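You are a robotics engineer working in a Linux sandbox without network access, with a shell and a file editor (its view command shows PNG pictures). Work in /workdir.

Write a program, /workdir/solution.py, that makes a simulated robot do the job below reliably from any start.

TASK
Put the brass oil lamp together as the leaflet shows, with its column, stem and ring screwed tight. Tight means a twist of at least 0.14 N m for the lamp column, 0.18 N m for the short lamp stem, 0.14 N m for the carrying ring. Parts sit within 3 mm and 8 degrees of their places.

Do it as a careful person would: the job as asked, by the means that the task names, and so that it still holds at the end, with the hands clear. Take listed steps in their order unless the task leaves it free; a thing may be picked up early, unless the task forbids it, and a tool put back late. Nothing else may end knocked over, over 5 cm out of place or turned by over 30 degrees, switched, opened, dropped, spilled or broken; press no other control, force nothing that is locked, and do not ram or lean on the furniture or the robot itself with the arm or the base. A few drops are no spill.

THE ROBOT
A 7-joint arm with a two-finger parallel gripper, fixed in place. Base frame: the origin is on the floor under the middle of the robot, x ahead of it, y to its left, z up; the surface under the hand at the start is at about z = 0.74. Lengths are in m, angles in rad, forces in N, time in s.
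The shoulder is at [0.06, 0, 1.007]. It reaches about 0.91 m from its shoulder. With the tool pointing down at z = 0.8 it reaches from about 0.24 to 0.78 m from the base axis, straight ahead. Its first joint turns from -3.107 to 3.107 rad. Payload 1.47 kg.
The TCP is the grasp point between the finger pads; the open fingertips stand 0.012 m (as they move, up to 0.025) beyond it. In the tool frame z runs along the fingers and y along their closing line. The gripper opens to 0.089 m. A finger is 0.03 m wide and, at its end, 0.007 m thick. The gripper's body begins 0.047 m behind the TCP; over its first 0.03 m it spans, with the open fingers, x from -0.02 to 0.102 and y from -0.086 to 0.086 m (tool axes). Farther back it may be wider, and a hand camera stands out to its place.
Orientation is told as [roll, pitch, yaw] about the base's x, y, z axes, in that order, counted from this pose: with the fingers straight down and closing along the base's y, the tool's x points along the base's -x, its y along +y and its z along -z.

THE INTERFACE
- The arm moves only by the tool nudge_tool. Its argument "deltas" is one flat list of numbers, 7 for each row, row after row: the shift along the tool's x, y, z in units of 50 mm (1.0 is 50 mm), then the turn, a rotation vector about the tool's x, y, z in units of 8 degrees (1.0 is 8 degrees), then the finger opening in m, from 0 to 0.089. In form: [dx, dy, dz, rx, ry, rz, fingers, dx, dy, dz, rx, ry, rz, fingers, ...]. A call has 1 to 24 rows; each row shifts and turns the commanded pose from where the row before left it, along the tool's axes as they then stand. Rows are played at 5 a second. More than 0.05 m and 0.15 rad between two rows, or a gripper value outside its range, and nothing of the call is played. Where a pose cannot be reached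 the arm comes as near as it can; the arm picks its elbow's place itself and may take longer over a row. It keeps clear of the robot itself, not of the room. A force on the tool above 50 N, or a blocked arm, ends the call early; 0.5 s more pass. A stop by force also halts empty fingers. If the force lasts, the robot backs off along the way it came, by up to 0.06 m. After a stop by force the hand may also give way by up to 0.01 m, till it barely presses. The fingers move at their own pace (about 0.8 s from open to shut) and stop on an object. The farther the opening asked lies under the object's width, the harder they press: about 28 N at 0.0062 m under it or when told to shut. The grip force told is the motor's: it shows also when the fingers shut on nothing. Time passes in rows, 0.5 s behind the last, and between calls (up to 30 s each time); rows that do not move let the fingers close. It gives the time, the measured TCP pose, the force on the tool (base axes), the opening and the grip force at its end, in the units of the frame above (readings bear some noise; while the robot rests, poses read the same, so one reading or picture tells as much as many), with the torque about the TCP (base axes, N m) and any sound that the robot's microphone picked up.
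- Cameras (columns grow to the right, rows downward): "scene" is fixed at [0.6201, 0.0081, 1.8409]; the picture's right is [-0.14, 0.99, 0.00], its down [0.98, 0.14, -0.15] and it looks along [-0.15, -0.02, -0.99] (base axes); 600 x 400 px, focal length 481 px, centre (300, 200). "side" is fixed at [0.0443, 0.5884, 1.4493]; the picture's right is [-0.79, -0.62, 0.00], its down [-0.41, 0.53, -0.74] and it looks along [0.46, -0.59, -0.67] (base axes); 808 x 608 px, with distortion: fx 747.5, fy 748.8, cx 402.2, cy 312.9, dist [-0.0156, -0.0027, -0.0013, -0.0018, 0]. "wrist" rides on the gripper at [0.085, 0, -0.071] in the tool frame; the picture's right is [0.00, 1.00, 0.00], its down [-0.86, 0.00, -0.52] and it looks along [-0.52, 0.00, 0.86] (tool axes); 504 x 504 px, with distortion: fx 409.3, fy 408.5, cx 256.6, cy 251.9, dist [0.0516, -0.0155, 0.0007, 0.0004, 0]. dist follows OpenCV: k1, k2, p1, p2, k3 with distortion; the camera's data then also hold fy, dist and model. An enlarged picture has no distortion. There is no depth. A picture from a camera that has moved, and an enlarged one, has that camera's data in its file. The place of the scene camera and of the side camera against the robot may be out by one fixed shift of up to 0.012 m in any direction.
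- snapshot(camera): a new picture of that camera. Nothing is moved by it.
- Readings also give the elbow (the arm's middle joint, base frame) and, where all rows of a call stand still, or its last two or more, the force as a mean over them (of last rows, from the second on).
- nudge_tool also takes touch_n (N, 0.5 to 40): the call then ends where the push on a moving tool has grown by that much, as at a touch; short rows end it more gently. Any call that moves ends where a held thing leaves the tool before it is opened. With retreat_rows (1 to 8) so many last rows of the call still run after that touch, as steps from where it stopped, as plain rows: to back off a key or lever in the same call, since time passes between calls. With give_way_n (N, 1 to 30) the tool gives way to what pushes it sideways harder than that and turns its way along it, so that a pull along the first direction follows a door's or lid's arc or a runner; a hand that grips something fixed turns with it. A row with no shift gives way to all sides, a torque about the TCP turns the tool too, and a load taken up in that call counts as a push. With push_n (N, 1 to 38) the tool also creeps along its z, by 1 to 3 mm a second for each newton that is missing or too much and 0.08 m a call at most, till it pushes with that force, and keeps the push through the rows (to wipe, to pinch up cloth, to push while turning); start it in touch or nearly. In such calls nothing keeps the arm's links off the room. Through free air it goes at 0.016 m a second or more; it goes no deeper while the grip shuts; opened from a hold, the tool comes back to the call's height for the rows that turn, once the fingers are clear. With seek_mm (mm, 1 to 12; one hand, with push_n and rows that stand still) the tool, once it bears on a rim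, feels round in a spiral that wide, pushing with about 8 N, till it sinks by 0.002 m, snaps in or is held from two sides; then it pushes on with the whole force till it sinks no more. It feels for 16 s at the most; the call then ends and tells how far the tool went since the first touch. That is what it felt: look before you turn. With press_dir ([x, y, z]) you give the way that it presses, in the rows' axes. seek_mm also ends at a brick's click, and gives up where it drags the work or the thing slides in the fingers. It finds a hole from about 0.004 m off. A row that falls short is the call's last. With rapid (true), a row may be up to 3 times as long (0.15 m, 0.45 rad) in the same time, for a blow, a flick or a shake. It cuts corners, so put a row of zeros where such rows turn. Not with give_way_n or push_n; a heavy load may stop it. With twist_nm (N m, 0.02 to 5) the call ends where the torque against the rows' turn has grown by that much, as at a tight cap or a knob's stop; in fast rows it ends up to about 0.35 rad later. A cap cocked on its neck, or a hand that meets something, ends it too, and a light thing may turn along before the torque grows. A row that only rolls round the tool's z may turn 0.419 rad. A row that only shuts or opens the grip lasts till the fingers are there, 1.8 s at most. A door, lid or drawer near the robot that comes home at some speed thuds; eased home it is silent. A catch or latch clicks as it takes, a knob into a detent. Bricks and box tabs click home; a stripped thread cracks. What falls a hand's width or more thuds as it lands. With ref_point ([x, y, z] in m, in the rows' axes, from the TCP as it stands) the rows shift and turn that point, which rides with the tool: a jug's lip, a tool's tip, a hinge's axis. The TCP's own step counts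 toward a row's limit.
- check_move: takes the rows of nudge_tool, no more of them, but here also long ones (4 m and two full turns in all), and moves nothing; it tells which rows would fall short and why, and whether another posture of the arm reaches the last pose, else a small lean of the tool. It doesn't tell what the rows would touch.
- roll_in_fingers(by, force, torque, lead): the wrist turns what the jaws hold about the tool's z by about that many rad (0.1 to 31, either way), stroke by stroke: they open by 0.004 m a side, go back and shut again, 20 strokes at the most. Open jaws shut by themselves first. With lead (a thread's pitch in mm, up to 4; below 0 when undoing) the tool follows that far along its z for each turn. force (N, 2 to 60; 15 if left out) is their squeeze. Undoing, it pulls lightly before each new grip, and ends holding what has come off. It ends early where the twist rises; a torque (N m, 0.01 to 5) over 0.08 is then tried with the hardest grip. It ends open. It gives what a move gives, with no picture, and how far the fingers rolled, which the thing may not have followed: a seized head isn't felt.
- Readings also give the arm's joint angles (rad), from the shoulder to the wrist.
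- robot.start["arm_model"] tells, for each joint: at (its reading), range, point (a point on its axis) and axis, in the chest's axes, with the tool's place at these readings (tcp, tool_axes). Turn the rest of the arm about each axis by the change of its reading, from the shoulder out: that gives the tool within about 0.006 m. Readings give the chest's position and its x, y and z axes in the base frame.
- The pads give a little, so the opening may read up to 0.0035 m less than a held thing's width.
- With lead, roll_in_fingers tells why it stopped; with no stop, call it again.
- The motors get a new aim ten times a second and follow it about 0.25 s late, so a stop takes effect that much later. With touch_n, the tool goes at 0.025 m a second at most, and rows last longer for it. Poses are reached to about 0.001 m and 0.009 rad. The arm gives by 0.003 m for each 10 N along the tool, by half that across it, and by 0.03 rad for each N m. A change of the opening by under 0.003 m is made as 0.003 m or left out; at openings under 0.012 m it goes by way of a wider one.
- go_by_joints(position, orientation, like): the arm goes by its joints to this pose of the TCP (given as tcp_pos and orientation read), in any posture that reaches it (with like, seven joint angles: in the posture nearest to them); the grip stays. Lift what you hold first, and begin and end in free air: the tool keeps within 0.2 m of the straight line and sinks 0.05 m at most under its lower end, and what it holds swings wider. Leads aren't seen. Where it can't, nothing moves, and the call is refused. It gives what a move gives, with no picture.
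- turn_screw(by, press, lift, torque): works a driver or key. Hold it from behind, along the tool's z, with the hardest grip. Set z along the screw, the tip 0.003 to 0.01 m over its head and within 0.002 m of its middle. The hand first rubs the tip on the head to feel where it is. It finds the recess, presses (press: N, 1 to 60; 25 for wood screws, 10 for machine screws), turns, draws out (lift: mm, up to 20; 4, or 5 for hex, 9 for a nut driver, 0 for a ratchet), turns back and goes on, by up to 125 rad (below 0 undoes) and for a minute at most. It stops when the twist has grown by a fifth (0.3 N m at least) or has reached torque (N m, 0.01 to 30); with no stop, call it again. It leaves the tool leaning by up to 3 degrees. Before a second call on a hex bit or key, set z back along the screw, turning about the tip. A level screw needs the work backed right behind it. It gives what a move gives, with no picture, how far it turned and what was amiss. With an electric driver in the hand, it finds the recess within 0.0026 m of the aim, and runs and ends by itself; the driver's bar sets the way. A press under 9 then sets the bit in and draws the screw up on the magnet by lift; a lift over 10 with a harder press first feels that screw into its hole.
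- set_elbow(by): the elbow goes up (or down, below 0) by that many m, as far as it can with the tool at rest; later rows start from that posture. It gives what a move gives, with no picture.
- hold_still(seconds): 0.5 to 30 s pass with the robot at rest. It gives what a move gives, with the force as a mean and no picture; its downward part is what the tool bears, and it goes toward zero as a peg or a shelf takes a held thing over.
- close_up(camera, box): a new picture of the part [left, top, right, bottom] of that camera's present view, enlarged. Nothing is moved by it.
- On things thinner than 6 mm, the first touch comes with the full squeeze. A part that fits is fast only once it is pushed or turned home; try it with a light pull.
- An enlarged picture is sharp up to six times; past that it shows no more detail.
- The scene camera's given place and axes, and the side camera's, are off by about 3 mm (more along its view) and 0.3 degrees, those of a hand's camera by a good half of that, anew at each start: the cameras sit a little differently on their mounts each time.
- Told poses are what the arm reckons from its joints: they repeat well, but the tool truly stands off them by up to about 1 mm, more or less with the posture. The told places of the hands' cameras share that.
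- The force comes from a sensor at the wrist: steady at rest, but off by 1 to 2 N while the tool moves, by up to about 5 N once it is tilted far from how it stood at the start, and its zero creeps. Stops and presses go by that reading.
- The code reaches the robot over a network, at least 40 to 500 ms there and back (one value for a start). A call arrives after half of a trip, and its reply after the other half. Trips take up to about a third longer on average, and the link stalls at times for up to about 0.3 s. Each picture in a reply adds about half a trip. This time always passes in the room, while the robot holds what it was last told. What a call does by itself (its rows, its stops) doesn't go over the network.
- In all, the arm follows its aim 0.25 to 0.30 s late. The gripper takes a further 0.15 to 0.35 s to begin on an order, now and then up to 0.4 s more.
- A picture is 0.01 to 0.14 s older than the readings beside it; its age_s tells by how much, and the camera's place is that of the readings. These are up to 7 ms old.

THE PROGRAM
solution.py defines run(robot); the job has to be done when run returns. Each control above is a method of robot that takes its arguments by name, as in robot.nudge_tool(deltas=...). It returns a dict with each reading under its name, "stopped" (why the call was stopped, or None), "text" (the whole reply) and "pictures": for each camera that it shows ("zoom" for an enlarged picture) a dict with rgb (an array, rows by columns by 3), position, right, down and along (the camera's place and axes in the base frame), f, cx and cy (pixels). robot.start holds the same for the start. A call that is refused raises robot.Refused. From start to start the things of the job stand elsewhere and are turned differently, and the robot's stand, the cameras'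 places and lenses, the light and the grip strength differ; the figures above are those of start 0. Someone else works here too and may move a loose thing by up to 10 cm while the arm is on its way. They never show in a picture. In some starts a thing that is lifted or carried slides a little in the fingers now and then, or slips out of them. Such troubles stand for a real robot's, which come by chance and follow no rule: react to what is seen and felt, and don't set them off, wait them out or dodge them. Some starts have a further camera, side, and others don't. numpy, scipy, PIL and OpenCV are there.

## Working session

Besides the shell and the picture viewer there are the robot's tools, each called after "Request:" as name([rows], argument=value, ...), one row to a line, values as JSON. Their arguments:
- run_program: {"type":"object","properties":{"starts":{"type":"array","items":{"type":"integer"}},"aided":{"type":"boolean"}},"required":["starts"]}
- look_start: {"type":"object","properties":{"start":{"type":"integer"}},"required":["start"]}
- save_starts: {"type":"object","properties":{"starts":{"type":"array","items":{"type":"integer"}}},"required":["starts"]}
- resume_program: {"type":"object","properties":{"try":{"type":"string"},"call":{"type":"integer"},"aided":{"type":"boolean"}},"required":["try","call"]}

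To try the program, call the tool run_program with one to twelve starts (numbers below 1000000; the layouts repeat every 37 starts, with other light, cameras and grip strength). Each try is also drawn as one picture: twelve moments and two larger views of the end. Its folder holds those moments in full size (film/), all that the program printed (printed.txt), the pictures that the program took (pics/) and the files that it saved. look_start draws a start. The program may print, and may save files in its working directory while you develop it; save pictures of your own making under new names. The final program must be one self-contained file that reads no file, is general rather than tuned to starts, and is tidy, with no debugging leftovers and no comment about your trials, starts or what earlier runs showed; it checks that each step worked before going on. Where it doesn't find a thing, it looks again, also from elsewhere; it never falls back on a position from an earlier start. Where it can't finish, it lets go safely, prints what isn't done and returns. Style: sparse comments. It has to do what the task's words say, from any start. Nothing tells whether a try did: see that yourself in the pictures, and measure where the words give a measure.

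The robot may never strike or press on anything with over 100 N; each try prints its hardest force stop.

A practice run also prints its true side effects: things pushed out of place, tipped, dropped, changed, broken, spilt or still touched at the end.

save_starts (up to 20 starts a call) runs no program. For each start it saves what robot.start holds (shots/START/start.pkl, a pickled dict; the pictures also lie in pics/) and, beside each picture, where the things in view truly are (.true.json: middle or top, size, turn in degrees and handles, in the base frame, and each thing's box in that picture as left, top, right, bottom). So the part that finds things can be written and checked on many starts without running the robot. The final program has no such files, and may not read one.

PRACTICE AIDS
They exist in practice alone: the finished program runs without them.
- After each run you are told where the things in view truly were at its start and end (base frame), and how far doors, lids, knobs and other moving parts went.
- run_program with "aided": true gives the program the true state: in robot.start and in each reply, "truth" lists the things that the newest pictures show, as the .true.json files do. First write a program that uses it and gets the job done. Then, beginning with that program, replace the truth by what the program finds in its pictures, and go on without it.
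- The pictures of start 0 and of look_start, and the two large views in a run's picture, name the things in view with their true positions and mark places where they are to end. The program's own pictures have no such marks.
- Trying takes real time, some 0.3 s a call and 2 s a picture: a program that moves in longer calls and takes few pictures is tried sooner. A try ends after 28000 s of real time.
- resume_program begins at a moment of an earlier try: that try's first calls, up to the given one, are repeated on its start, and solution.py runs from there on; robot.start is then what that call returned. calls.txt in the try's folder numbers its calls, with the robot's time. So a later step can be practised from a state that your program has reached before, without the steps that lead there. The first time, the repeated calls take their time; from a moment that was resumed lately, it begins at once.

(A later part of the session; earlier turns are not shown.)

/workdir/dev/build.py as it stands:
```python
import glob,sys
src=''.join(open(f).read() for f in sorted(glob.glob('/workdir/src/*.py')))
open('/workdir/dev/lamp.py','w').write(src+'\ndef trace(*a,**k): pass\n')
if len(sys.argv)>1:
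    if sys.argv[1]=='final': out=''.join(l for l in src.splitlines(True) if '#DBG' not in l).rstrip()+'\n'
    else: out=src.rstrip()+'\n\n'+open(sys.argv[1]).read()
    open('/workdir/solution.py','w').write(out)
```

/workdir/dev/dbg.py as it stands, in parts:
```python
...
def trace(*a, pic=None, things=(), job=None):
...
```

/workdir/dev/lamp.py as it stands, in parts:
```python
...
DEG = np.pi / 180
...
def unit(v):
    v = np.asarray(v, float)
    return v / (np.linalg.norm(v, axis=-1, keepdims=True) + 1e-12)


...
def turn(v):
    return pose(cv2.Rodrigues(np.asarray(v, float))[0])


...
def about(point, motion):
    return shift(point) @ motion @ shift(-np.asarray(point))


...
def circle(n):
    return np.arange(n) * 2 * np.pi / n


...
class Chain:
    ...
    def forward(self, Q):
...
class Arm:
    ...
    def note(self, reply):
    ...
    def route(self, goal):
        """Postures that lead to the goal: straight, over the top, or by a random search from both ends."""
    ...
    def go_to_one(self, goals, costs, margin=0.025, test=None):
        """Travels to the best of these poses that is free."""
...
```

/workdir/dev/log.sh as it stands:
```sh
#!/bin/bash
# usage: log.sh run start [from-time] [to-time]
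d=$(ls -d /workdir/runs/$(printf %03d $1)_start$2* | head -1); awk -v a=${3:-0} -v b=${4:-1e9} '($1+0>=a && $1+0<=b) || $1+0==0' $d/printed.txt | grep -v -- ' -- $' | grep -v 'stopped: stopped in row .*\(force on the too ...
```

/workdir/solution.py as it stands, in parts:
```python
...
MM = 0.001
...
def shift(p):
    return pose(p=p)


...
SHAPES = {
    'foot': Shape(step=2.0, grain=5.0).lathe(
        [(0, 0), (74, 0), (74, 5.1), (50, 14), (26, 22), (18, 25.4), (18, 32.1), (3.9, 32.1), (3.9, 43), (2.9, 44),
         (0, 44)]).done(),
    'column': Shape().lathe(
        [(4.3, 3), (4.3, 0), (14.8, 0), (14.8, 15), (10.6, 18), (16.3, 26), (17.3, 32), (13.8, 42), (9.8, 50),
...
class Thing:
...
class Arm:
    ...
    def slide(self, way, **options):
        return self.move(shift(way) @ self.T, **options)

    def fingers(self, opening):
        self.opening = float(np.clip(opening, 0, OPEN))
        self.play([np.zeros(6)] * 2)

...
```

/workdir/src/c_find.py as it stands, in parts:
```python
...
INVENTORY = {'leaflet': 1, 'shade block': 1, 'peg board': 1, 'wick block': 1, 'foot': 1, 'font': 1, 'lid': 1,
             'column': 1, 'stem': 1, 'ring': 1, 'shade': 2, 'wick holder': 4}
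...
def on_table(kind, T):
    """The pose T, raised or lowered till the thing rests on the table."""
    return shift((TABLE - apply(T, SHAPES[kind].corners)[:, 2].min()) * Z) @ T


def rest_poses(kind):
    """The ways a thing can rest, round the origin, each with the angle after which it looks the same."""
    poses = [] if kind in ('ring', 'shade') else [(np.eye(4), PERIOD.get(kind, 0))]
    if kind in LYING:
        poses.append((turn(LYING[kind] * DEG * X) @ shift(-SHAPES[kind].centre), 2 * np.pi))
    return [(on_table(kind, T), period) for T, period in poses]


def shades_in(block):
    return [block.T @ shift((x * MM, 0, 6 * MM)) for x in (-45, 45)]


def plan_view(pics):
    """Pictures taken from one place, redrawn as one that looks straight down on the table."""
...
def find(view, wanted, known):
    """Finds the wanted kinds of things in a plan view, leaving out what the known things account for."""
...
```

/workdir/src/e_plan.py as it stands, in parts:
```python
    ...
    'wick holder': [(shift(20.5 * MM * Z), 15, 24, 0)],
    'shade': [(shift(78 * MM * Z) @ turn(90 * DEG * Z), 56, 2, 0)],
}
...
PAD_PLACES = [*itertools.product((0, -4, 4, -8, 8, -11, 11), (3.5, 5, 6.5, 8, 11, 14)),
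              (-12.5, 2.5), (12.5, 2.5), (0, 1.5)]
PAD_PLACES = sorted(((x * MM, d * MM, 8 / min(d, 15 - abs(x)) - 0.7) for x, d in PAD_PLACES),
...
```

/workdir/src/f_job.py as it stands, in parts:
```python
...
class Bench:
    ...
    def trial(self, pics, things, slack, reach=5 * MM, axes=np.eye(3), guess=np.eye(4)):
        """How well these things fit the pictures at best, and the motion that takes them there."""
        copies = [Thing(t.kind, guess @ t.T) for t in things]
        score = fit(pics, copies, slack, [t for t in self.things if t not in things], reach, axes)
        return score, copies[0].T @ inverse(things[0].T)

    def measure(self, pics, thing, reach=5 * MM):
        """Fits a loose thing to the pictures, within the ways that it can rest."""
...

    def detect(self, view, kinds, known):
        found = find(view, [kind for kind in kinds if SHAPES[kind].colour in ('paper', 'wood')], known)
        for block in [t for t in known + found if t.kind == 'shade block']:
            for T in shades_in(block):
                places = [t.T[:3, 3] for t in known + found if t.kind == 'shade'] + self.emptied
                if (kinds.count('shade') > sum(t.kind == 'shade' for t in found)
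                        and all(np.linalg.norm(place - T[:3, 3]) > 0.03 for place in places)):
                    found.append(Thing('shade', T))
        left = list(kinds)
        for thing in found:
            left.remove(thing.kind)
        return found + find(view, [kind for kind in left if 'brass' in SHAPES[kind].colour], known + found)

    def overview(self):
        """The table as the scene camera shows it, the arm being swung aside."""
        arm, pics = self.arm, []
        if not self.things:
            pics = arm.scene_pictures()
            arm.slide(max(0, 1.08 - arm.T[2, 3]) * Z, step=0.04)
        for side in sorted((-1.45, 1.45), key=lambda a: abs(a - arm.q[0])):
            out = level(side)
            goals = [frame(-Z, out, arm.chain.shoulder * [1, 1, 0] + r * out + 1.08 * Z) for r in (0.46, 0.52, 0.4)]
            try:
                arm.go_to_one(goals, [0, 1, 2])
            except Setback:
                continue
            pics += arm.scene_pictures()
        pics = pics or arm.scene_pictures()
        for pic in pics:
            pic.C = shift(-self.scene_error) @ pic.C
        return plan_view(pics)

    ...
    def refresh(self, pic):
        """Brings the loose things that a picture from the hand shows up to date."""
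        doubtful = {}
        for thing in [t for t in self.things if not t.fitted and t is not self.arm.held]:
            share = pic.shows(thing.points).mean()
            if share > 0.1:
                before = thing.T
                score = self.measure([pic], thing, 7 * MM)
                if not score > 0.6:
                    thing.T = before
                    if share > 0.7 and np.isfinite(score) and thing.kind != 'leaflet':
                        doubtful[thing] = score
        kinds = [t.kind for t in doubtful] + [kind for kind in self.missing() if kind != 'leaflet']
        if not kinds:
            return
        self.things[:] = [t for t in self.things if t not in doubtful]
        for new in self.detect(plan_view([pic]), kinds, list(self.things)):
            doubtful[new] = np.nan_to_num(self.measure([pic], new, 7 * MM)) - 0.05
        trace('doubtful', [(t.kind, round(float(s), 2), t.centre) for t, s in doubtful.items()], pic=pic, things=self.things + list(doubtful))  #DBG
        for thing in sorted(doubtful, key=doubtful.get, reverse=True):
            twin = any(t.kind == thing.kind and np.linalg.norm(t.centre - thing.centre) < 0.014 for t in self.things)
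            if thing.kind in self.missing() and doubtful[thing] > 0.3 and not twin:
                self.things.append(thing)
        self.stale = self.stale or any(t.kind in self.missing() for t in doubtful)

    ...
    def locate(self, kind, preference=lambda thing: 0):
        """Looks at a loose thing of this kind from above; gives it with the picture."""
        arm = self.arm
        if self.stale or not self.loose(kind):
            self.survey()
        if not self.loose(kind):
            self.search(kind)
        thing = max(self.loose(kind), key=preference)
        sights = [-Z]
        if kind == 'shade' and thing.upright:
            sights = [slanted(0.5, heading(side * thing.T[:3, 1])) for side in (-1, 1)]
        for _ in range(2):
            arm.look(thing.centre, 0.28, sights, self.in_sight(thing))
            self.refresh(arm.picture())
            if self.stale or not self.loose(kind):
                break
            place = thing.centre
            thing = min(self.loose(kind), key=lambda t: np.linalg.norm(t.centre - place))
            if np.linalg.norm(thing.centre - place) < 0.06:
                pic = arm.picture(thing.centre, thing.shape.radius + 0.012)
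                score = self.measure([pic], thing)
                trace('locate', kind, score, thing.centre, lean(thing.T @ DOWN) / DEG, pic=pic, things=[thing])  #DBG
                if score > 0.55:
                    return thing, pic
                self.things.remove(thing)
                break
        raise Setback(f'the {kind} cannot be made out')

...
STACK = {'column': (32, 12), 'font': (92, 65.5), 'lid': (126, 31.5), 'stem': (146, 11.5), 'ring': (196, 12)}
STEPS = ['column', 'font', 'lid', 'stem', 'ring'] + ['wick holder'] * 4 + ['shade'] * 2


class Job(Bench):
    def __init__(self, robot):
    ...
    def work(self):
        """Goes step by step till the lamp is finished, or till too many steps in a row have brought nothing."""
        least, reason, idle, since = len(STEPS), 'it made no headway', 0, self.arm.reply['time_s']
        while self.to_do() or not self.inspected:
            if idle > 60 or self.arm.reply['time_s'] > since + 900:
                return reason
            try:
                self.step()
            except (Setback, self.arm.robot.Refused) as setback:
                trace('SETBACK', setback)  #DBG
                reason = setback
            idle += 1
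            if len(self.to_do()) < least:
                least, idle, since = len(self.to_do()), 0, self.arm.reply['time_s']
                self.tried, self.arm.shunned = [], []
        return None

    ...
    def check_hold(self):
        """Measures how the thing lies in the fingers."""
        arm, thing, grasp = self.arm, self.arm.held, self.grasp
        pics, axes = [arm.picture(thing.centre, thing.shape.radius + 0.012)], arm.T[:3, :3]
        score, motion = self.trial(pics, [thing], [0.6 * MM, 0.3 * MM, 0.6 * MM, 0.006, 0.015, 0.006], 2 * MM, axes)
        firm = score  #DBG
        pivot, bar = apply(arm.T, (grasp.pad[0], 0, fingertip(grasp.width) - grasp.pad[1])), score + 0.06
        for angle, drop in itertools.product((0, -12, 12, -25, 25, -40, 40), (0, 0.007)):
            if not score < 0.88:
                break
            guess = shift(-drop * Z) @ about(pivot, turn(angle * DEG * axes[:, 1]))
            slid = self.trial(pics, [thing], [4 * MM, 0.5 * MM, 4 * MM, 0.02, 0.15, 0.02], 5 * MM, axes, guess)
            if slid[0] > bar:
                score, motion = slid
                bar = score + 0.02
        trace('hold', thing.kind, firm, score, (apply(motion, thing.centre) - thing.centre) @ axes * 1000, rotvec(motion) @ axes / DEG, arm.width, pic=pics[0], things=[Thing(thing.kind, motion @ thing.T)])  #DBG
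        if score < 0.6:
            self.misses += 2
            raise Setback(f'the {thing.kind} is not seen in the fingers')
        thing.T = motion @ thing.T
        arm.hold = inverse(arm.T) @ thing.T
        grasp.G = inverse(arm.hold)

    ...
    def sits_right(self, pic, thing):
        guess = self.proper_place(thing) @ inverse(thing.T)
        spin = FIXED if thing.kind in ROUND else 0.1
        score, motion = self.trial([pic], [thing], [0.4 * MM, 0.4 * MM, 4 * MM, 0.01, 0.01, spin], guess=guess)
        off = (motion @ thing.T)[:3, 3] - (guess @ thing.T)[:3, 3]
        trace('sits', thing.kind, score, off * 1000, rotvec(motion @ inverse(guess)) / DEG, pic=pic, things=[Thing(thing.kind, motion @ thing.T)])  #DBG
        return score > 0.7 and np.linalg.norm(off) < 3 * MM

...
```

View /workdir/runs/029_start7/film.png

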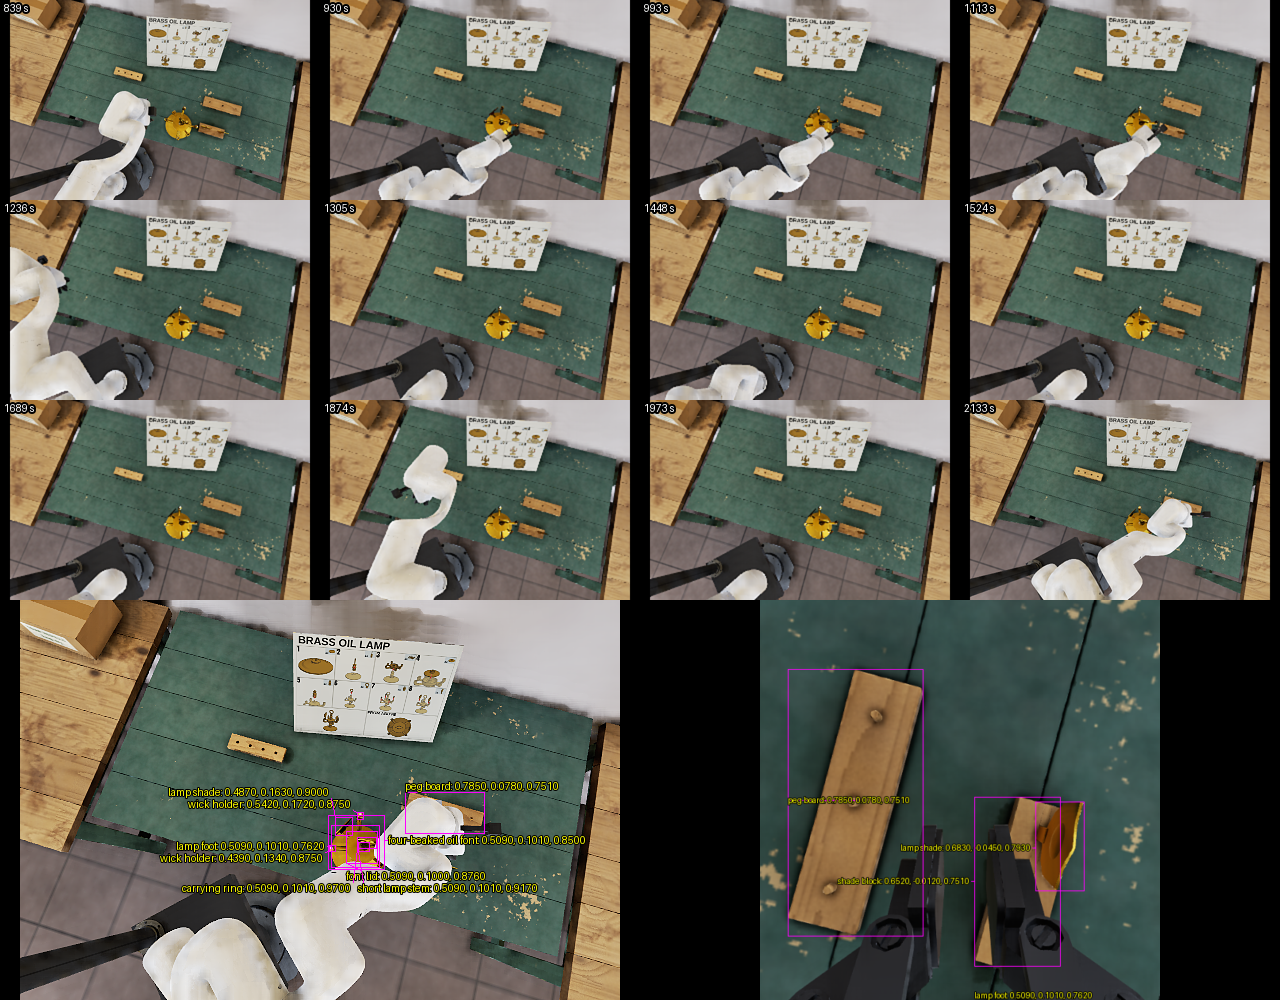

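```bash
cd /workdir && python3 - <<'E'
p='src/f_job.py';s=open(p).read()
a=s.index("    def detect(self"); b=s.index("    def overview")
s=s[:a]+'''    def slot_is_filled(self, shade, pic):
        """Whether a shade stands in this slot of its block; without a close picture, whether one was left there."""
        place = shade.T[:3, 3]
        if pic is None:
            return all(np.linalg.norm(place - empty) > 0.03 for empty in self.emptied)
        score = self.measure([pic], shade, 7 * MM)
        if score < 0.3:
            self.emptied.append(place)
        return score > 0.65

    def detect(self, view, kinds, known, pic=None):
        found = find(view, [kind for kind in kinds if SHAPES[kind].colour in ('paper', 'wood')], known)
        for shade in [shade for t in known + found if t.kind == 'shade block' for shade in shades_in(t)]:
            others = [t for t in known + found if t.kind == 'shade']
            if (len(others) < INVENTORY['shade'] and all(np.linalg.norm(t.centre - shade.centre) > 0.03 for t in others)
                    and self.slot_is_filled(shade, pic)):
                found.append(shade)
        left = list(kinds)
        for thing in found:
            left.remove(thing.kind)
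        return found + find(view, [kind for kind in left if 'brass' in SHAPES[kind].colour], known + found)

'''+s[b:]
s=s.replace("self.detect(plan_view([pic]), kinds, list(self.things))","self.detect(plan_view([pic]), kinds, list(self.things), pic)")
open(p,'w').write(s)
p='src/c_find.py';s=open(p).read()
s=s.replace("return [block.T @ shift((x * MM, 0, 6 * MM)) for x in (-45, 45)]","return [Thing('shade', block.T @ shift((x * MM, 0, 6 * MM))) for x in (-45, 45)]")
open(p,'w').write(s)
E
cat > dev/hook.py <<'E'
# practice only: lets chosen parts fall on their way, to exercise the recovery
def _faults(job, drops):
    deliver = Job.deliver
    def faulty(self):
        arm = self.arm
        if drops and drops[0][0] == arm.held.kind:
            kind, way = drops.pop(0)
            if way is not None:
                trace('NOTE test drop', kind, way)
                arm.slide(np.array(way))
                keep = arm.opening
                arm.robot.nudge_tool(deltas=[0, 0, 0, 0, 0, 0, min(0.089, arm.width + 0.012)] * 4)
                arm.fingers(0)
        return deliver(self)
    Job.deliver = faulty
globals()['_faults'] = _faults
_faults(job, [('shade', (-0.05, -0.09, 0.03)), ('shade', None), ('shade', (0.0, -0.01, 0.02))])
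E
python3 dev/build.py dev/dbg.py; echo /workdir/runs/027_start7/state_499.pkl > dev/resume.txt; sed -i 's/exec(open(.\/workdir\/dev\/hook.py.).read())/exec(open("\/workdir\/dev\/hook.py").read(), globals(), dict(job=job))/' dev/dbg.py; sed -i "/^globals()\['_faults'\]/d" dev/hook.py; python3 dev/build.py dev/dbg.py; grep -n hook solution.py
```

```text
1960:    if os.path.exists('/workdir/dev/hook.py'): exec(open("/workdir/dev/hook.py").read(), globals(), dict(job=job))
```

Request:
resume_program(try="027_start7", call=499)

```text
start 7: the program ran to its end; ended at 1866 s after 706 calls; force stops 0; side effects: lamp shade1 on the floor; picture: runs/030_start7/film.png
truly, at the start (base frame, m): lamp foot middle [0.508, 0.101, 0.762], turned 56.0 degrees; four-beaked oil font middle [0.292, 0.401, 0.758], turned -13.0 degrees; wick holder middle [0.442, 0.249, 0.758], turned 72.0 degrees; wick holder middle [0.41, 0.321, 0.758], turned -169.0 degrees; wick holder middle [0.128, 0.578, 0.758], turned -73.0 degrees; wick holder middle [0.243, 0.617, 0.758], turned -52.0 degrees; font lid middle [0.442, 0.654, 0.75], turned -110.0 degrees; lamp shade middle [0.622, 0.021, 0.793], turned -45.0 degrees; lamp shade middle [0.685, -0.044, 0.793], turned -45.0 degrees; lamp column middle [0.553, 0.26, 0.756], turned -119.0 degrees; short lamp stem middle [0.553, -0.022, 0.753], turned -64.0 degrees; carrying ring middle [0.868, 0.094, 0.748], turned -15.0 degrees; wick block middle [0.396, 0.509, 0.749], turned -45.0 degrees
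truly, at the end (base frame, m): lamp foot middle [0.508, 0.101, 0.762], turned 57.0 degrees; four-beaked oil font middle [0.509, 0.102, 0.85], turned -87.0 degrees; wick holder middle [0.561, 0.16, 0.875], turned 52.0 degrees; wick holder middle [0.457, 0.044, 0.875], turned 145.0 degrees; wick holder middle [0.567, 0.049, 0.875], turned -140.0 degrees; wick holder middle [0.451, 0.154, 0.875], turned -110.0 degrees; font lid middle [0.509, 0.101, 0.876], turned -73.0 degrees; lamp shade middle [0.62, 0.433, 0.002], turned -132.0 degrees; lamp shade middle [0.505, 0.17, 0.9], turned 3.0 degrees; lamp column middle [0.508, 0.101, 0.835], turned 70.0 degrees; short lamp stem middle [0.508, 0.101, 0.917], turned 68.0 degrees; carrying ring middle [0.508, 0.101, 0.969], turned -62.0 degrees
#307
1635.1 c1047 doubtful [] #308
1638.2 c1049 doubtful [] #309
1638.2 c1049 SETBACK no shade is to be found 
1638.2 c1049 -- 
1650.4 c1060 survey; missing ['shade'] #310
1660.4 c1063 doubtful [] #311
1663.3 c1065 doubtful [] #312
1666.9 c1067 doubtful [] #313
1669.3 c1069 doubtful [] #314
1673.1 c1071 doubtful [] #315
1675.3 c1073 doubtful [] #316
1678.6 c1075 doubtful [] #317
1681.2 c1076 NOTE posture [ 0.405  0.033 -0.408  1.883  0.021  0.681 -0.012] [0.    0.035 0.    1.875 0.    0.688 0.   ] 
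1681.2 c1077 doubtful [] #318
1684.7 c1079 doubtful [] #319
1687.0 c1081 doubtful [] #320
1690.5 c1083 doubtful [] #321
1693.7 c1085 doubtful [] #322
1696.5 c1087 doubtful [] #323
1699.9 c1089 doubtful [] #324
1702.4 c1091 doubtful [] #325
1704.8 c1093 doubtful [] #326
1707.1 c1095 doubtful [] #327
1710.2 c1097 doubtful [] #328
1712.5 c1099 doubtful [] #329
1714.8 c1101 doubtful [] #330
1714.8 c1101 SETBACK no shade is to be found 
1714.8 c1101 -- 
1725.5 c1112 survey; missing ['shade'] #331
1734.8 c1115 doubtful [] #332
1737.2 c1117 doubtful [] #333
1740.8 c1119 doubtful [] #334
1744.0 c1121 doubtful [] #335
1748.6 c1123 doubtful [] #336
1751.5 c1125 doubtful [] #337
1754.1 c1127 doubtful [] #338
1757.3 c1128 NOTE posture [ 0.393  0.035 -0.398  1.876  0.03   0.691 -0.019] [0.    0.035 0.    1.875 0.    0.688 0.   ] 
1757.3 c1129 doubtful [] #339
1760.0 c1131 doubtful [] #340
1762.5 c1133 doubtful [] #341
1766.0 c1135 doubtful [] #342
1769.2 c1137 doubtful [] #343
1771.9 c1139 doubtful [] #344
1775.3 c1141 doubtful [] #345
1778.0 c1143 doubtful [] #346
1780.2 c1145 doubtful [] #347
1782.5 c1147 doubtful [] #348
1784.8 c1149 doubtful [] #349
1787.2 c1151 doubtful [] #350
1790.2 c1153 doubtful [] #351
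1790.2 c1153 SETBACK no shade is to be found 
1790.2 c1153 -- 
1800.7 c1164 survey; missing ['shade'] #352
1810.0 c1167 doubtful [] #353
1813.0 c1169 doubtful [] #354
1816.7 c1171 doubtful [] #355
1819.9 c1173 doubtful [] #356
1824.5 c1175 doubtful [] #357
1826.6 c1177 doubtful [] #358
1829.2 c1179 doubtful [] #359
1831.6 c1181 doubtful [] #360
1834.6 c1183 doubtful [] #361
1837.8 c1185 doubtful [] #362
1841.3 c1187 doubtful [] #363
1844.5 c1189 doubtful [] #364
1847.2 c1191 doubtful [] #365
1849.8 c1193 doubtful [] #366
1853.1 c1195 doubtful [] #367
1855.4 c1197 doubtful [] #368
1857.6 c1199 doubtful [] #369
1859.8 c1201 doubtful [] #370
1862.3 c1203 doubtful [] #371
1865.3 c1205 doubtful [] #372
1865.3 c1205 SETBACK no shade is to be found 
no shade is to be found
```

```bash
cd /workdir && dev/log.sh 30 7 835 1010 | grep -v "doubtful \[\]" | grep -v "^\(joint\|elbow\|chest\|orient\|wrist\|ft_\|grip\)"
```

```text
 843.2 c503 locate shade 0.9706 [0.622 0.02 0.792] 0.06492 #95
 843.2 c503 plan shade 0.9607 0 
 848.2 c506 pick shade 0.9579 [0.02 0.257 0.262] lean 0.02572 [-0.008 0.007] 0.056 [0.04 0.4 0.005 1.749 -0.003 0.991 -0.731] #96
 855.1 c509 shut 0.0556 27.7 [-0.2 -0.3 0.] [-0.343 0.124 -0.674] 
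 857.1 c511 hold shade 0.9912 0.9912 [-0.152 0.165 -0.3] [-0.207 -0.101 -0.056] 0.0556 #97
 857.1 c511 NOTE test drop shade [-0.05 -0.09 0.03] 
 864.1 c514 SOUND 2, -0.3, -0.3]
mean force: [-0.1, -0.16, -0.31]
heard: thud, thud, thud 
 864.1 c514 DROP time_s: 864.1
tcp_pos: [0.5767, -0.0639, 0.9073]
mean force: [-0.1, -0.16, -0.31]
heard: thud, thud, thud 
 864.1 c514 SETBACK the shade slipped out of the fingers 
 866.1 c517 locate shade 0.9418 [0.685 -0.044 0.792] 0.072 #99
 866.1 c517 plan shade 0.1628 0 
 870.9 c520 pick shade 0.8869 [0.004 0.287 0.29] lean 0.09355 [0. 0.014] 0.056 [-0.056 0.609 -0.021 1.447 0.014 1.086 -0.853] #100
 877.5 c523 shut 0.0553 27.7 [-0.4 0. -0.2] [-0.064 0.135 -0.265] 
 879.5 c525 hold shade 0.9926 0.9926 [0.16 0.187 -0.46] [-0.076 -0.15 -0.047] 0.0553 #101
 884.6 c530 hold shade 0.9814 0.9814 [0.038 -0.015 0.134] [0.142 0.309 -0.073] 0.0553 #102
 887.1 c533 hold shade 0.9679 0.9679 [0.011 0.025 -0.128] [0.002 -0.332 0.092] 0.0553 #103
 887.1 c533 target 0.8946 [0.625 0.318 -1.051] [0.084 -0.091 -0.057] [0.344 0.021 0.017 2.025 -0.007 1.096 -1.264] #104
 894.5 c536 sink False 3.769 [-0.2 -0.2 -0.6] [0.04 -0.03 0.] 
 896.6 c537 sink True 0.7691 [-0.1 -0.3 0.5] [0.04 -0.01 -0.01] 
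 901.9 c542 track 0.8592 [0.382 -0.136 -0.] 
 901.9 c542 font turned 0.8526 -0.05211 0 
 901.9 c542 sits shade 0.9047 [-0.107 -1.071 -1.871] [-1.814 0.907 2.009] #105
 914.3 c553 survey; missing ['shade'] #106
 959.6 c579 doubtful [('shade', 0.61, array([0.62 , 0.02 , 0.794]))] #119
 963.3 c581 doubtful [('shade', 0.27, array([0.62 , 0.02 , 0.794]))] #120
 963.3 c581 SETBACK the shade cannot be made out 
 976.0 c592 survey; missing ['shade'] #121
1007.5 c608 NOTE posture [0.398 0.037 -0.405 1.873 0.031 0.693 -0.024] [0. 0.035 0. 1.875 0. 0.688 0.] 
no shade is to be found
```

View /workdir/runs/030_start7/film.png

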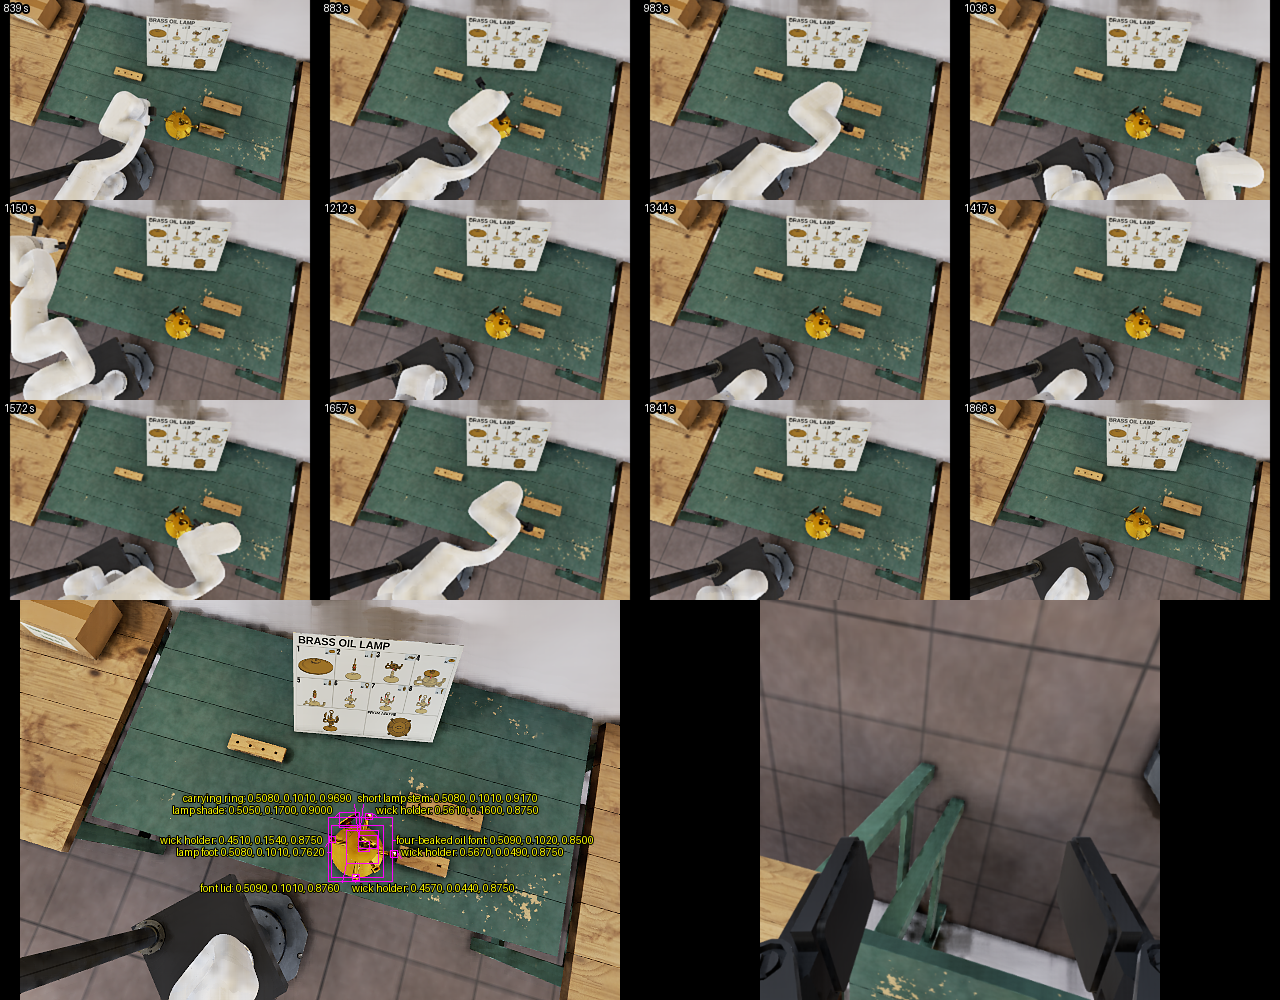

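```bash
cd /workdir && python3 - <<'E'
p='src/f_job.py';s=open(p).read()
s=s.replace("""        score, motion = self.trial([pic], [thing], [0.4 * MM, 0.4 * MM, 4 * MM, 0.01, 0.01, spin], guess=guess)
""","""        play, tilt = (0.4 * MM, 0.01) if thing.kind in STACK else (1.5 * MM, 0.04)
        score, motion = self.trial([pic], [thing], [play, play, 4 * MM, tilt, tilt, spin], guess=guess)
""")
s=s.replace("arm.reply['time_s'] > since + 900:","arm.reply['time_s'] > since + PATIENCE:")
s=s.replace("""['shade'] * 2

""","""['shade'] * 2
PATIENCE = 900

""",1)
open(p,'w').write(s)
E
cat > dev/faults.py <<'E'
# practice only: lets chosen parts fall on their way, to exercise the recovery
def _faults(drops):
    deliver = Job.deliver
    def faulty(self):
        arm = self.arm
        if drops and drops[0][0] == arm.held.kind:
            kind, way = drops.pop(0)
            if way is not None:
                trace('NOTE test drop', kind, way)
                if abs(way[0]) + abs(way[1]) > 0.2:
                    arm.go_to_one([shift([way[0] - arm.T[0, 3], way[1] - arm.T[1, 3], way[2]]) @ about(arm.T[:3, 3], turn(a * Z)) @ arm.T for a in circle(8)], np.zeros(8))
                else:
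                    arm.slide(np.array(way))
                arm.robot.nudge_tool(deltas=[0, 0, 0, 0, 0, 0, min(0.089, arm.width + 0.012)] * 4)
                arm.slide(0.03 * Z)
                arm.fingers(0)
        return deliver(self)
    Job.deliver = faulty
E
cat > dev/hook.py <<'E'
exec(open('/workdir/dev/faults.py').read(), globals())
globals()['PATIENCE'] = 350
_faults([('shade', (0.48, 0.31, 0.03)), ('shade', None), ('shade', (0.01, 0.01, 0.01))])
E
python3 dev/build.py dev/dbg.py
```

```text
(no output)
```

Request:
resume_program(try="027_start7", call=499)

```text
start 7: the program ran to its end; ended at 1045 s after 218 calls; force stops 0; side effects: none; picture: runs/031_start7/film.png
truly, at the start (base frame, m): lamp foot middle [0.508, 0.101, 0.762], turned 56.0 degrees; four-beaked oil font middle [0.292, 0.401, 0.758], turned -13.0 degrees; wick holder middle [0.442, 0.249, 0.758], turned 72.0 degrees; wick holder middle [0.41, 0.321, 0.758], turned -169.0 degrees; wick holder middle [0.128, 0.578, 0.758], turned -73.0 degrees; wick holder middle [0.243, 0.617, 0.758], turned -52.0 degrees; font lid middle [0.442, 0.654, 0.75], turned -110.0 degrees; lamp shade middle [0.622, 0.021, 0.793], turned -45.0 degrees; lamp shade middle [0.685, -0.044, 0.793], turned -45.0 degrees; lamp column middle [0.553, 0.26, 0.756], turned -119.0 degrees; short lamp stem middle [0.553, -0.022, 0.753], turned -64.0 degrees; carrying ring middle [0.868, 0.094, 0.748], turned -15.0 degrees; wick block middle [0.396, 0.509, 0.749], turned -45.0 degrees
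truly, at the end (base frame, m): lamp foot middle [0.508, 0.101, 0.762], turned 57.0 degrees; four-beaked oil font middle [0.509, 0.102, 0.85], turned -87.0 degrees; wick holder middle [0.561, 0.16, 0.875], turned 52.0 degrees; wick holder middle [0.457, 0.044, 0.875], turned 145.0 degrees; wick holder middle [0.567, 0.049, 0.875], turned -140.0 degrees; wick holder middle [0.451, 0.154, 0.875], turned -109.0 degrees; font lid middle [0.509, 0.101, 0.876], turned -73.0 degrees; lamp shade middle [0.431, 0.303, 0.763], turned -1.0 degrees; lamp shade middle [0.697, 0.353, 0.742], turned 67.0 degrees; lamp column middle [0.508, 0.101, 0.835], turned 71.0 degrees; short lamp stem middle [0.508, 0.101, 0.917], turned 69.0 degrees; carrying ring middle [0.508, 0.101, 0.969], turned -61.0 degrees; leaflet middle [0.748, 0.472, 0.873], turned -33.0 degrees; peg board middle [0.785, 0.078, 0.751], turned -45.0 degrees; wick block middle [0.396, 0.509, 0.749], turned -45.0 degrees; shade block middle [0.653, -0.011, 0.751], turned -45.0 degrees
6 doubtful [] #196
1020.4 c687 locate shade 0.9908 [0.698 0.353 0.743] 90 #197
1020.4 c687 plan shade inf 0 
1020.4 c687 plan shade inf 0 
1020.4 c687 SETBACK the shade cannot be taken where it lies 
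1020.4 c687 -- 
1022.7 c689 doubtful [] #198
1022.7 c690 locate shade 0.9879 [0.698 0.353 0.743] 90 #199
1022.7 c690 plan shade inf 0 
1022.7 c690 plan shade inf 0 
1022.7 c690 SETBACK the shade cannot be taken where it lies 
1022.7 c690 -- 
1025.0 c692 doubtful [] #200
1025.0 c693 locate shade 0.9848 [0.698 0.353 0.743] 90 #201
1025.0 c693 plan shade inf 0 
1025.0 c693 plan shade inf 0 
1025.0 c693 SETBACK the shade cannot be taken where it lies 
1025.0 c693 -- 
1027.4 c695 doubtful [] #202
1027.4 c696 locate shade 0.9826 [0.698 0.353 0.743] 90 #203
1027.4 c696 plan shade inf 0 
1027.4 c696 plan shade inf 0 
1027.4 c696 SETBACK the shade cannot be taken where it lies 
1027.4 c696 -- 
1029.7 c698 doubtful [] #204
1029.7 c699 locate shade 0.9867 [0.698 0.353 0.743] 90 #205
1029.7 c699 plan shade inf 0 
1029.7 c699 plan shade inf 0 
1029.7 c699 SETBACK the shade cannot be taken where it lies 
1029.7 c699 -- 
1032.0 c701 doubtful [] #206
1032.0 c702 locate shade 0.9957 [0.698 0.353 0.743] 90 #207
1032.0 c702 plan shade inf 0 
1032.0 c702 plan shade inf 0 
1032.0 c702 SETBACK the shade cannot be taken where it lies 
1032.0 c702 -- 
1034.3 c704 doubtful [] #208
1034.3 c705 locate shade 0.9906 [0.698 0.353 0.743] 90 #209
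1034.3 c705 plan shade inf 0 
1034.3 c705 plan shade inf 0 
1034.3 c705 SETBACK the shade cannot be taken where it lies 
1034.3 c705 -- 
1036.6 c707 doubtful [] #210
1036.6 c708 locate shade 0.9885 [0.698 0.353 0.743] 90 #211
1036.6 c708 plan shade inf 0 
1036.6 c708 plan shade inf 0 
1036.6 c708 SETBACK the shade cannot be taken where it lies 
1036.6 c708 -- 
1039.0 c710 doubtful [] #212
1039.0 c711 locate shade 0.9913 [0.698 0.353 0.743] 90 #213
1039.0 c711 plan shade inf 0 
1039.0 c711 plan shade inf 0 
1039.0 c711 SETBACK the shade cannot be taken where it lies 
1039.0 c711 -- 
1041.3 c713 doubtful [] #214
1041.3 c714 locate shade 0.9957 [0.698 0.353 0.743] 90 #215
1041.3 c714 plan shade inf 0 
1041.3 c714 plan shade inf 0 
1041.3 c714 SETBACK the shade cannot be taken where it lies 
1041.3 c714 -- 
1043.6 c716 doubtful [] #216
1043.6 c717 locate shade 0.9913 [0.698 0.353 0.743] 90 #217
1043.6 c717 plan shade inf 0 
1043.6 c717 plan shade inf 0 
1043.6 c717 SETBACK the shade cannot be taken where it lies 
the shade cannot be taken where it lies
```

```bash
cd /workdir && dev/log.sh 31 7 835 930 | grep -v "doubtful \[\]" | grep -v "^\(joint\|elbow\|chest\|orient\|wrist\|ft_\|grip\)"
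```

```text
 842.8 c503 locate shade 0.9839 [0.622 0.02 0.792] 0.07488 #95
 842.8 c503 plan shade 0.9612 0 
 846.9 c506 pick shade 0.9567 [0.007 0.255 0.244] lean 0.1246 [-0.008 0.007] 0.056 [0.045 0.398 0.002 1.749 -0.003 0.993 -0.735] #96
 853.7 c509 shut 0.0556 27.7 [-0.3 0. 0.1] [0.113 0.225 0.132] 
 855.7 c511 hold shade 0.9914 0.9914 [-0.114 0.089 -0.212] [-0.027 -0.081 -0.039] 0.0556 #97
 855.7 c511 NOTE test drop shade [0.48 0.31 0.03] 
 864.7 c515 DROP time_s: 864.7
tcp_pos: [0.4797, 0.3107, 0.9374]
 864.7 c515 SETBACK the shade slipped out of the fingers 
 867.5 c518 locate shade 0.954 [0.685 -0.044 0.792] 0.04743 #99
 867.5 c518 plan shade 0.1514 0 
 873.0 c521 pick shade 0.9153 [0.035 0.329 0.391] lean 0.1804 [0. 0.014] 0.056 [-0.065 0.614 -0.005 1.436 0. 1.093 -0.852] #100
 879.7 c524 shut 0.0553 27.8 [-0.3 -0.2 0.] [-0.138 0.309 -0.018] 
 881.7 c526 hold shade 0.9922 0.9922 [-0.229 0.178 -0.563] [-0.315 -0.248 -0.017] 0.0553 #101
 886.7 c531 hold shade 0.3751 0.9589 [-1.008 -0.124 -6.181] [0.227 -0.815 0.007] 0.0553 #102
 886.7 c531 SETBACK the shade has shifted in the fingers 
 886.7 c531 NOTE test drop shade [0.01 0.01 0.01] 
 892.4 c534 DROP time_s: 892.4
tcp_pos: [0.5144, 0.1772, 1.0332]
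 892.4 c534 SETBACK the shade slipped out of the fingers 
 903.2 c545 survey; missing ['shade'] #103
 912.2 c549 locate shade 0.9775 [0.698 0.353 0.743] 90 #105
 912.2 c549 plan shade inf 0 
 912.2 c549 plan shade inf 0 
 912.2 c549 SETBACK the shade cannot be taken where it lies 
 915.3 c552 locate shade 0.987 [0.698 0.353 0.743] 90 #107
 915.3 c552 plan shade inf 0 
 915.3 c552 plan shade inf 0 
 915.3 c552 SETBACK the shade cannot be taken where it lies 
 917.6 c555 locate shade 0.9913 [0.698 0.353 0.743] 90 #109
 917.6 c555 plan shade inf 0 
 917.6 c555 plan shade inf 0 
 917.6 c555 SETBACK the shade cannot be taken where it lies 
 919.9 c558 locate shade 0.9937 [0.698 0.353 0.743] 90 #111
 919.9 c558 plan shade inf 0 
 919.9 c558 plan shade inf 0 
 919.9 c558 SETBACK the shade cannot be taken where it lies 
 922.2 c561 locate shade 0.9957 [0.698 0.353 0.743] 90 #113
 922.2 c561 plan shade inf 0 
 922.2 c561 plan shade inf 0 
 922.2 c561 SETBACK the shade cannot be taken where it lies 
 924.6 c564 locate shade 0.9819 [0.698 0.353 0.743] 90 #115
 924.6 c564 plan shade inf 0 
 924.6 c564 plan shade inf 0 
 924.6 c564 SETBACK the shade cannot be taken where it lies 
 926.9 c567 locate shade 0.987 [0.698 0.353 0.743] 90 #117
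 926.9 c567 plan shade inf 0 
 926.9 c567 plan shade inf 0 
 926.9 c567 SETBACK the shade cannot be taken where it lies 
 929.2 c570 locate shade 0.987 [0.698 0.353 0.743] 90 #119
 929.2 c570 plan shade inf 0 
 929.2 c570 plan shade inf 0 
 929.2 c570 SETBACK the shade cannot be taken where it lies 
the shade cannot be taken where it lies
```

View /workdir/runs/031_start7/film.png

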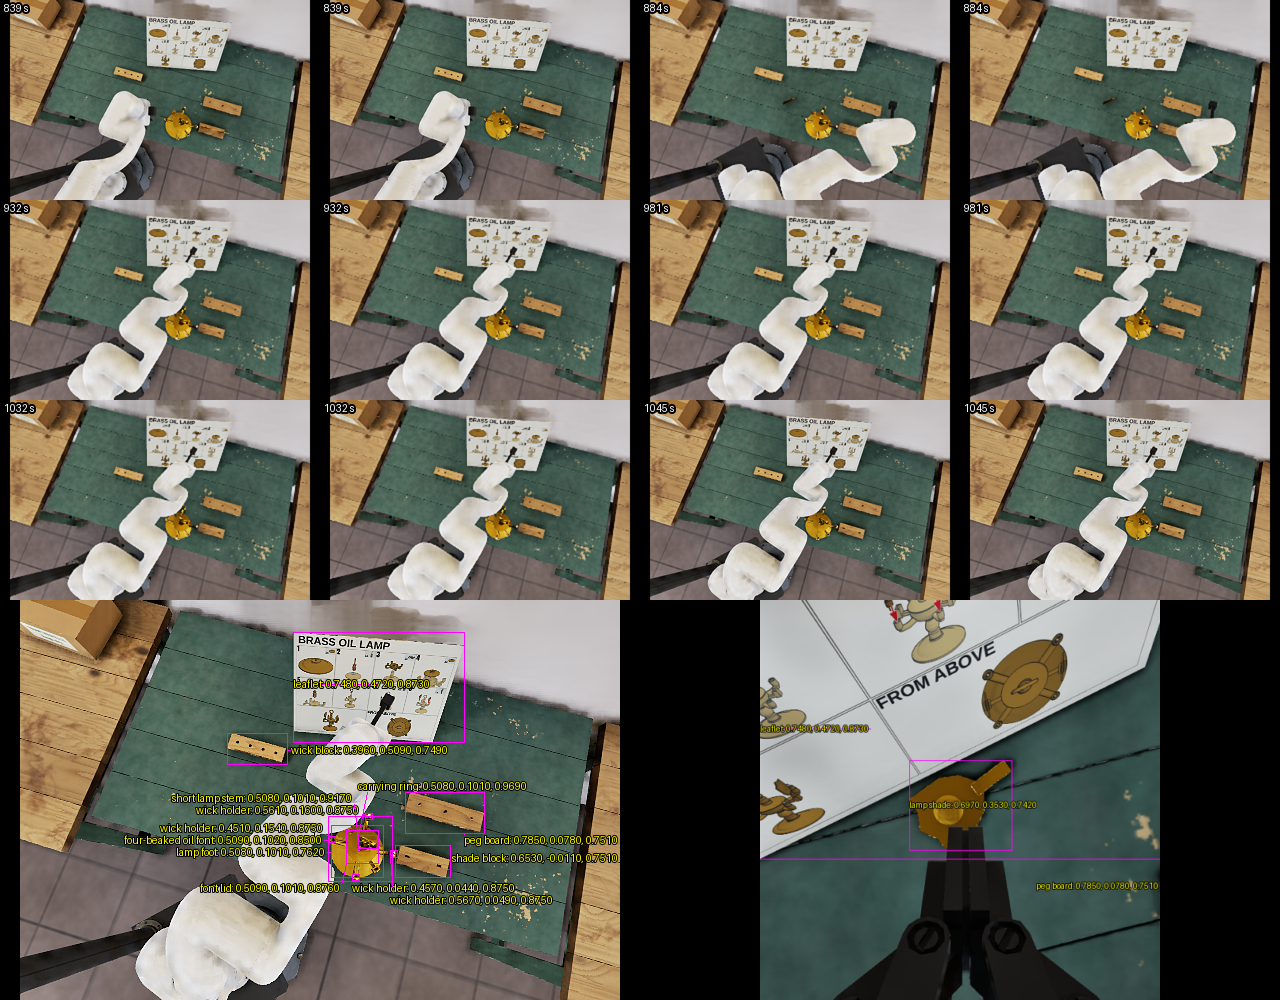

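```bash
cd /workdir && python3 - <<'E'
p='src/e_plan.py';s=open(p).read()
s=s.replace("56, 2, 0)],","56, 2, 0), (shift(82 * MM * Z), 2, 2, 3)],")
s=s.replace("(-12.5, 2.5), (12.5, 2.5), (0, 1.5)]","(-12.5, 2.5), (12.5, 2.5), (0, 1.5), (-14, 1), (14, 1)]")
open(p,'w').write(s)
p='src/c_find.py';s=open(p).read()
s=s.replace("""    return [(on_table(kind, T), period)""","""    if kind == 'shade':
        poses.append((turn(68.4 * DEG * Y) @ shift(-SHAPES[kind].centre), 2 * np.pi))
    return [(on_table(kind, T), period)""")
open(p,'w').write(s)
p='src/f_job.py';s=open(p).read()
s=s.replace("if kind == 'shade' and thing.upright:","if kind == 'shade' and abs(thing.T[2, 1]) < 0.5:")
s=s.replace('''        """Measures how the thing lies in the fingers."""
        arm, thing, grasp = self.arm, self.arm.held, self.grasp
''','''        """Measures how the thing lies in the fingers; a plate held by its faces shows the camera too little."""
        arm, thing, grasp = self.arm, self.arm.held, self.grasp
        if grasp.width < 3 * MM:
            return
''')
open(p,'w').write(s)
E
cat > dev/faults.py <<'E'
# practice only: lets chosen parts fall early on their way, to exercise the recovery
def _faults(drops, seed=0):
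    rng, travel, pick, fresh = np.random.default_rng(seed), Arm.travel, Job.pick, []
    def picked(self, *a):
        pick(self, *a); fresh[:] = [1]
    def faulty(arm, q, T=None):
        first = bool(fresh); fresh.clear()
        if first and arm.held and drops and drops[0].lstrip('-') == arm.held.kind:
            if not drops.pop(0).startswith('-'):
                path = arm.chain.forward(np.linspace(arm.q, arm.route(q)[0], 30))[0][:, :3, 3]
                far = np.linalg.norm(path - path[0], axis=1)
                way = unit(path[min(np.argmax(np.r_[far, 1] > 0.1), 29)] - path[0]); way[2] = max(way[2], 0)
                k = int(rng.integers(0, 4))
                trace('NOTE test drop', arm.held.kind, way, k, arm.T[:3, 3])
                row = list(way * 0.022 @ arm.T[:3, :3] / 0.05) + [0, 0, 0]
                arm.robot.nudge_tool(deltas=(row + [0]) * k + (row + [min(0.089, arm.width + 0.012)]) * 4)
                arm.note(arm.robot.nudge_tool(deltas=(list(0.02 * Z @ arm.T[:3, :3] / 0.05) + [0, 0, 0, min(0.089, arm.width + 0.012)]) * 2))
                arm.fingers(0)
        return travel(arm, q, T)
    Arm.travel, Job.pick = faulty, picked
E
cat > dev/hook.py <<'E'
exec(open('/workdir/dev/faults.py').read(), globals())
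globals()['PATIENCE'] = 350
_faults(['shade', '-shade', 'shade'], 1)
E
python3 dev/build.py dev/dbg.py
```

```text
(no output)
```

Request:
resume_program(try="027_start7", call=499)

```text
start 7: the program ran to its end; ended at 1039 s after 227 calls; force stops 0; side effects: none; picture: runs/032_start7/film.png
truly, at the start (base frame, m): lamp foot middle [0.508, 0.101, 0.762], turned 56.0 degrees; four-beaked oil font middle [0.292, 0.401, 0.758], turned -13.0 degrees; wick holder middle [0.442, 0.249, 0.758], turned 72.0 degrees; wick holder middle [0.41, 0.321, 0.758], turned -169.0 degrees; wick holder middle [0.128, 0.578, 0.758], turned -73.0 degrees; wick holder middle [0.243, 0.617, 0.758], turned -52.0 degrees; font lid middle [0.442, 0.654, 0.75], turned -110.0 degrees; lamp shade middle [0.622, 0.021, 0.793], turned -45.0 degrees; lamp shade middle [0.685, -0.044, 0.793], turned -45.0 degrees; lamp column middle [0.553, 0.26, 0.756], turned -119.0 degrees; short lamp stem middle [0.553, -0.022, 0.753], turned -64.0 degrees; carrying ring middle [0.868, 0.094, 0.748], turned -15.0 degrees; wick block middle [0.396, 0.509, 0.749], turned -45.0 degrees
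truly, at the end (base frame, m): lamp foot middle [0.508, 0.101, 0.762], turned 57.0 degrees; four-beaked oil font middle [0.509, 0.102, 0.85], turned -87.0 degrees; wick holder middle [0.561, 0.16, 0.875], turned 52.0 degrees; wick holder middle [0.457, 0.044, 0.875], turned 145.0 degrees; wick holder middle [0.567, 0.049, 0.875], turned -140.0 degrees; wick holder middle [0.451, 0.154, 0.875], turned -110.0 degrees; font lid middle [0.509, 0.101, 0.876], turned -73.0 degrees; lamp shade middle [0.67, 0.073, 0.742], turned -37.0 degrees; lamp shade middle [0.506, 0.165, 0.9], turned 3.0 degrees; lamp column middle [0.508, 0.101, 0.835], turned 70.0 degrees; short lamp stem middle [0.508, 0.101, 0.917], turned 68.0 degrees; carrying ring middle [0.508, 0.101, 0.969], turned -62.0 degrees; shade block middle [0.653, -0.012, 0.751], turned -45.0 degrees; peg board middle [0.785, 0.078, 0.751], turned -45.0 degrees; leaflet middle [0.747, 0.472, 0.873], turned -33.0 degrees
f 0 
1011.9 c690 plan shade inf 0 
1011.9 c690 SETBACK the shade cannot be taken where it lies 
1011.9 c690 -- 
1014.1 c693 locate shade 0.9889 [0.67  0.074 0.743] 90 #155
1014.1 c693 plan shade inf 0 
1014.1 c693 plan shade inf 0 
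1014.1 c693 SETBACK the shade cannot be taken where it lies 
1014.1 c693 -- 
1016.2 c696 locate shade 0.9861 [0.67  0.074 0.743] 90 #156
1016.2 c696 plan shade inf 0 
1016.2 c696 plan shade inf 0 
1016.2 c696 SETBACK the shade cannot be taken where it lies 
1016.2 c696 -- 
1018.4 c699 locate shade 0.9839 [0.67  0.074 0.743] 90 #157
1018.4 c699 plan shade inf 0 
1018.4 c699 plan shade inf 0 
1018.4 c699 SETBACK the shade cannot be taken where it lies 
1018.4 c699 -- 
1020.5 c702 locate shade 0.9846 [0.67  0.074 0.743] 90 #158
1020.5 c702 plan shade inf 0 
1020.5 c702 plan shade inf 0 
1020.5 c702 SETBACK the shade cannot be taken where it lies 
1020.5 c702 -- 
1022.7 c705 locate shade 0.9827 [0.67  0.074 0.743] 90 #159
1022.7 c705 plan shade inf 0 
1022.7 c705 plan shade inf 0 
1022.7 c705 SETBACK the shade cannot be taken where it lies 
1022.7 c705 -- 
1024.9 c708 locate shade 0.9851 [0.67  0.074 0.743] 90 #160
1024.9 c708 plan shade inf 0 
1024.9 c708 plan shade inf 0 
1024.9 c708 SETBACK the shade cannot be taken where it lies 
1024.9 c708 -- 
1027.0 c711 locate shade 0.9869 [0.67  0.074 0.743] 90 #161
1027.0 c711 plan shade inf 0 
1027.0 c711 plan shade inf 0 
1027.0 c711 SETBACK the shade cannot be taken where it lies 
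1027.0 c711 -- 
1029.2 c714 locate shade 0.9834 [0.671 0.074 0.743] 90 #162
1029.2 c714 plan shade inf 0 
1029.2 c714 plan shade inf 0 
1029.2 c714 SETBACK the shade cannot be taken where it lies 
1029.2 c714 -- 
1031.3 c717 locate shade 0.9872 [0.67  0.074 0.743] 90 #163
1031.3 c717 plan shade inf 0 
1031.3 c717 plan shade inf 0 
1031.3 c717 SETBACK the shade cannot be taken where it lies 
1031.3 c717 -- 
1033.5 c720 locate shade 0.9888 [0.671 0.074 0.743] 90 #164
1033.5 c720 plan shade inf 0 
1033.5 c720 plan shade inf 0 
1033.5 c720 SETBACK the shade cannot be taken where it lies 
1033.5 c720 -- 
1035.7 c723 locate shade 0.9842 [0.67  0.074 0.743] 90 #165
1035.7 c723 plan shade inf 0 
1035.7 c723 plan shade inf 0 
1035.7 c723 SETBACK the shade cannot be taken where it lies 
1035.7 c723 -- 
1037.8 c726 locate shade 0.9856 [0.67  0.074 0.743] 90 #166
1037.8 c726 plan shade inf 0 
1037.8 c726 plan shade inf 0 
1037.8 c726 SETBACK the shade cannot be taken where it lies 
the shade cannot be taken where it lies
```

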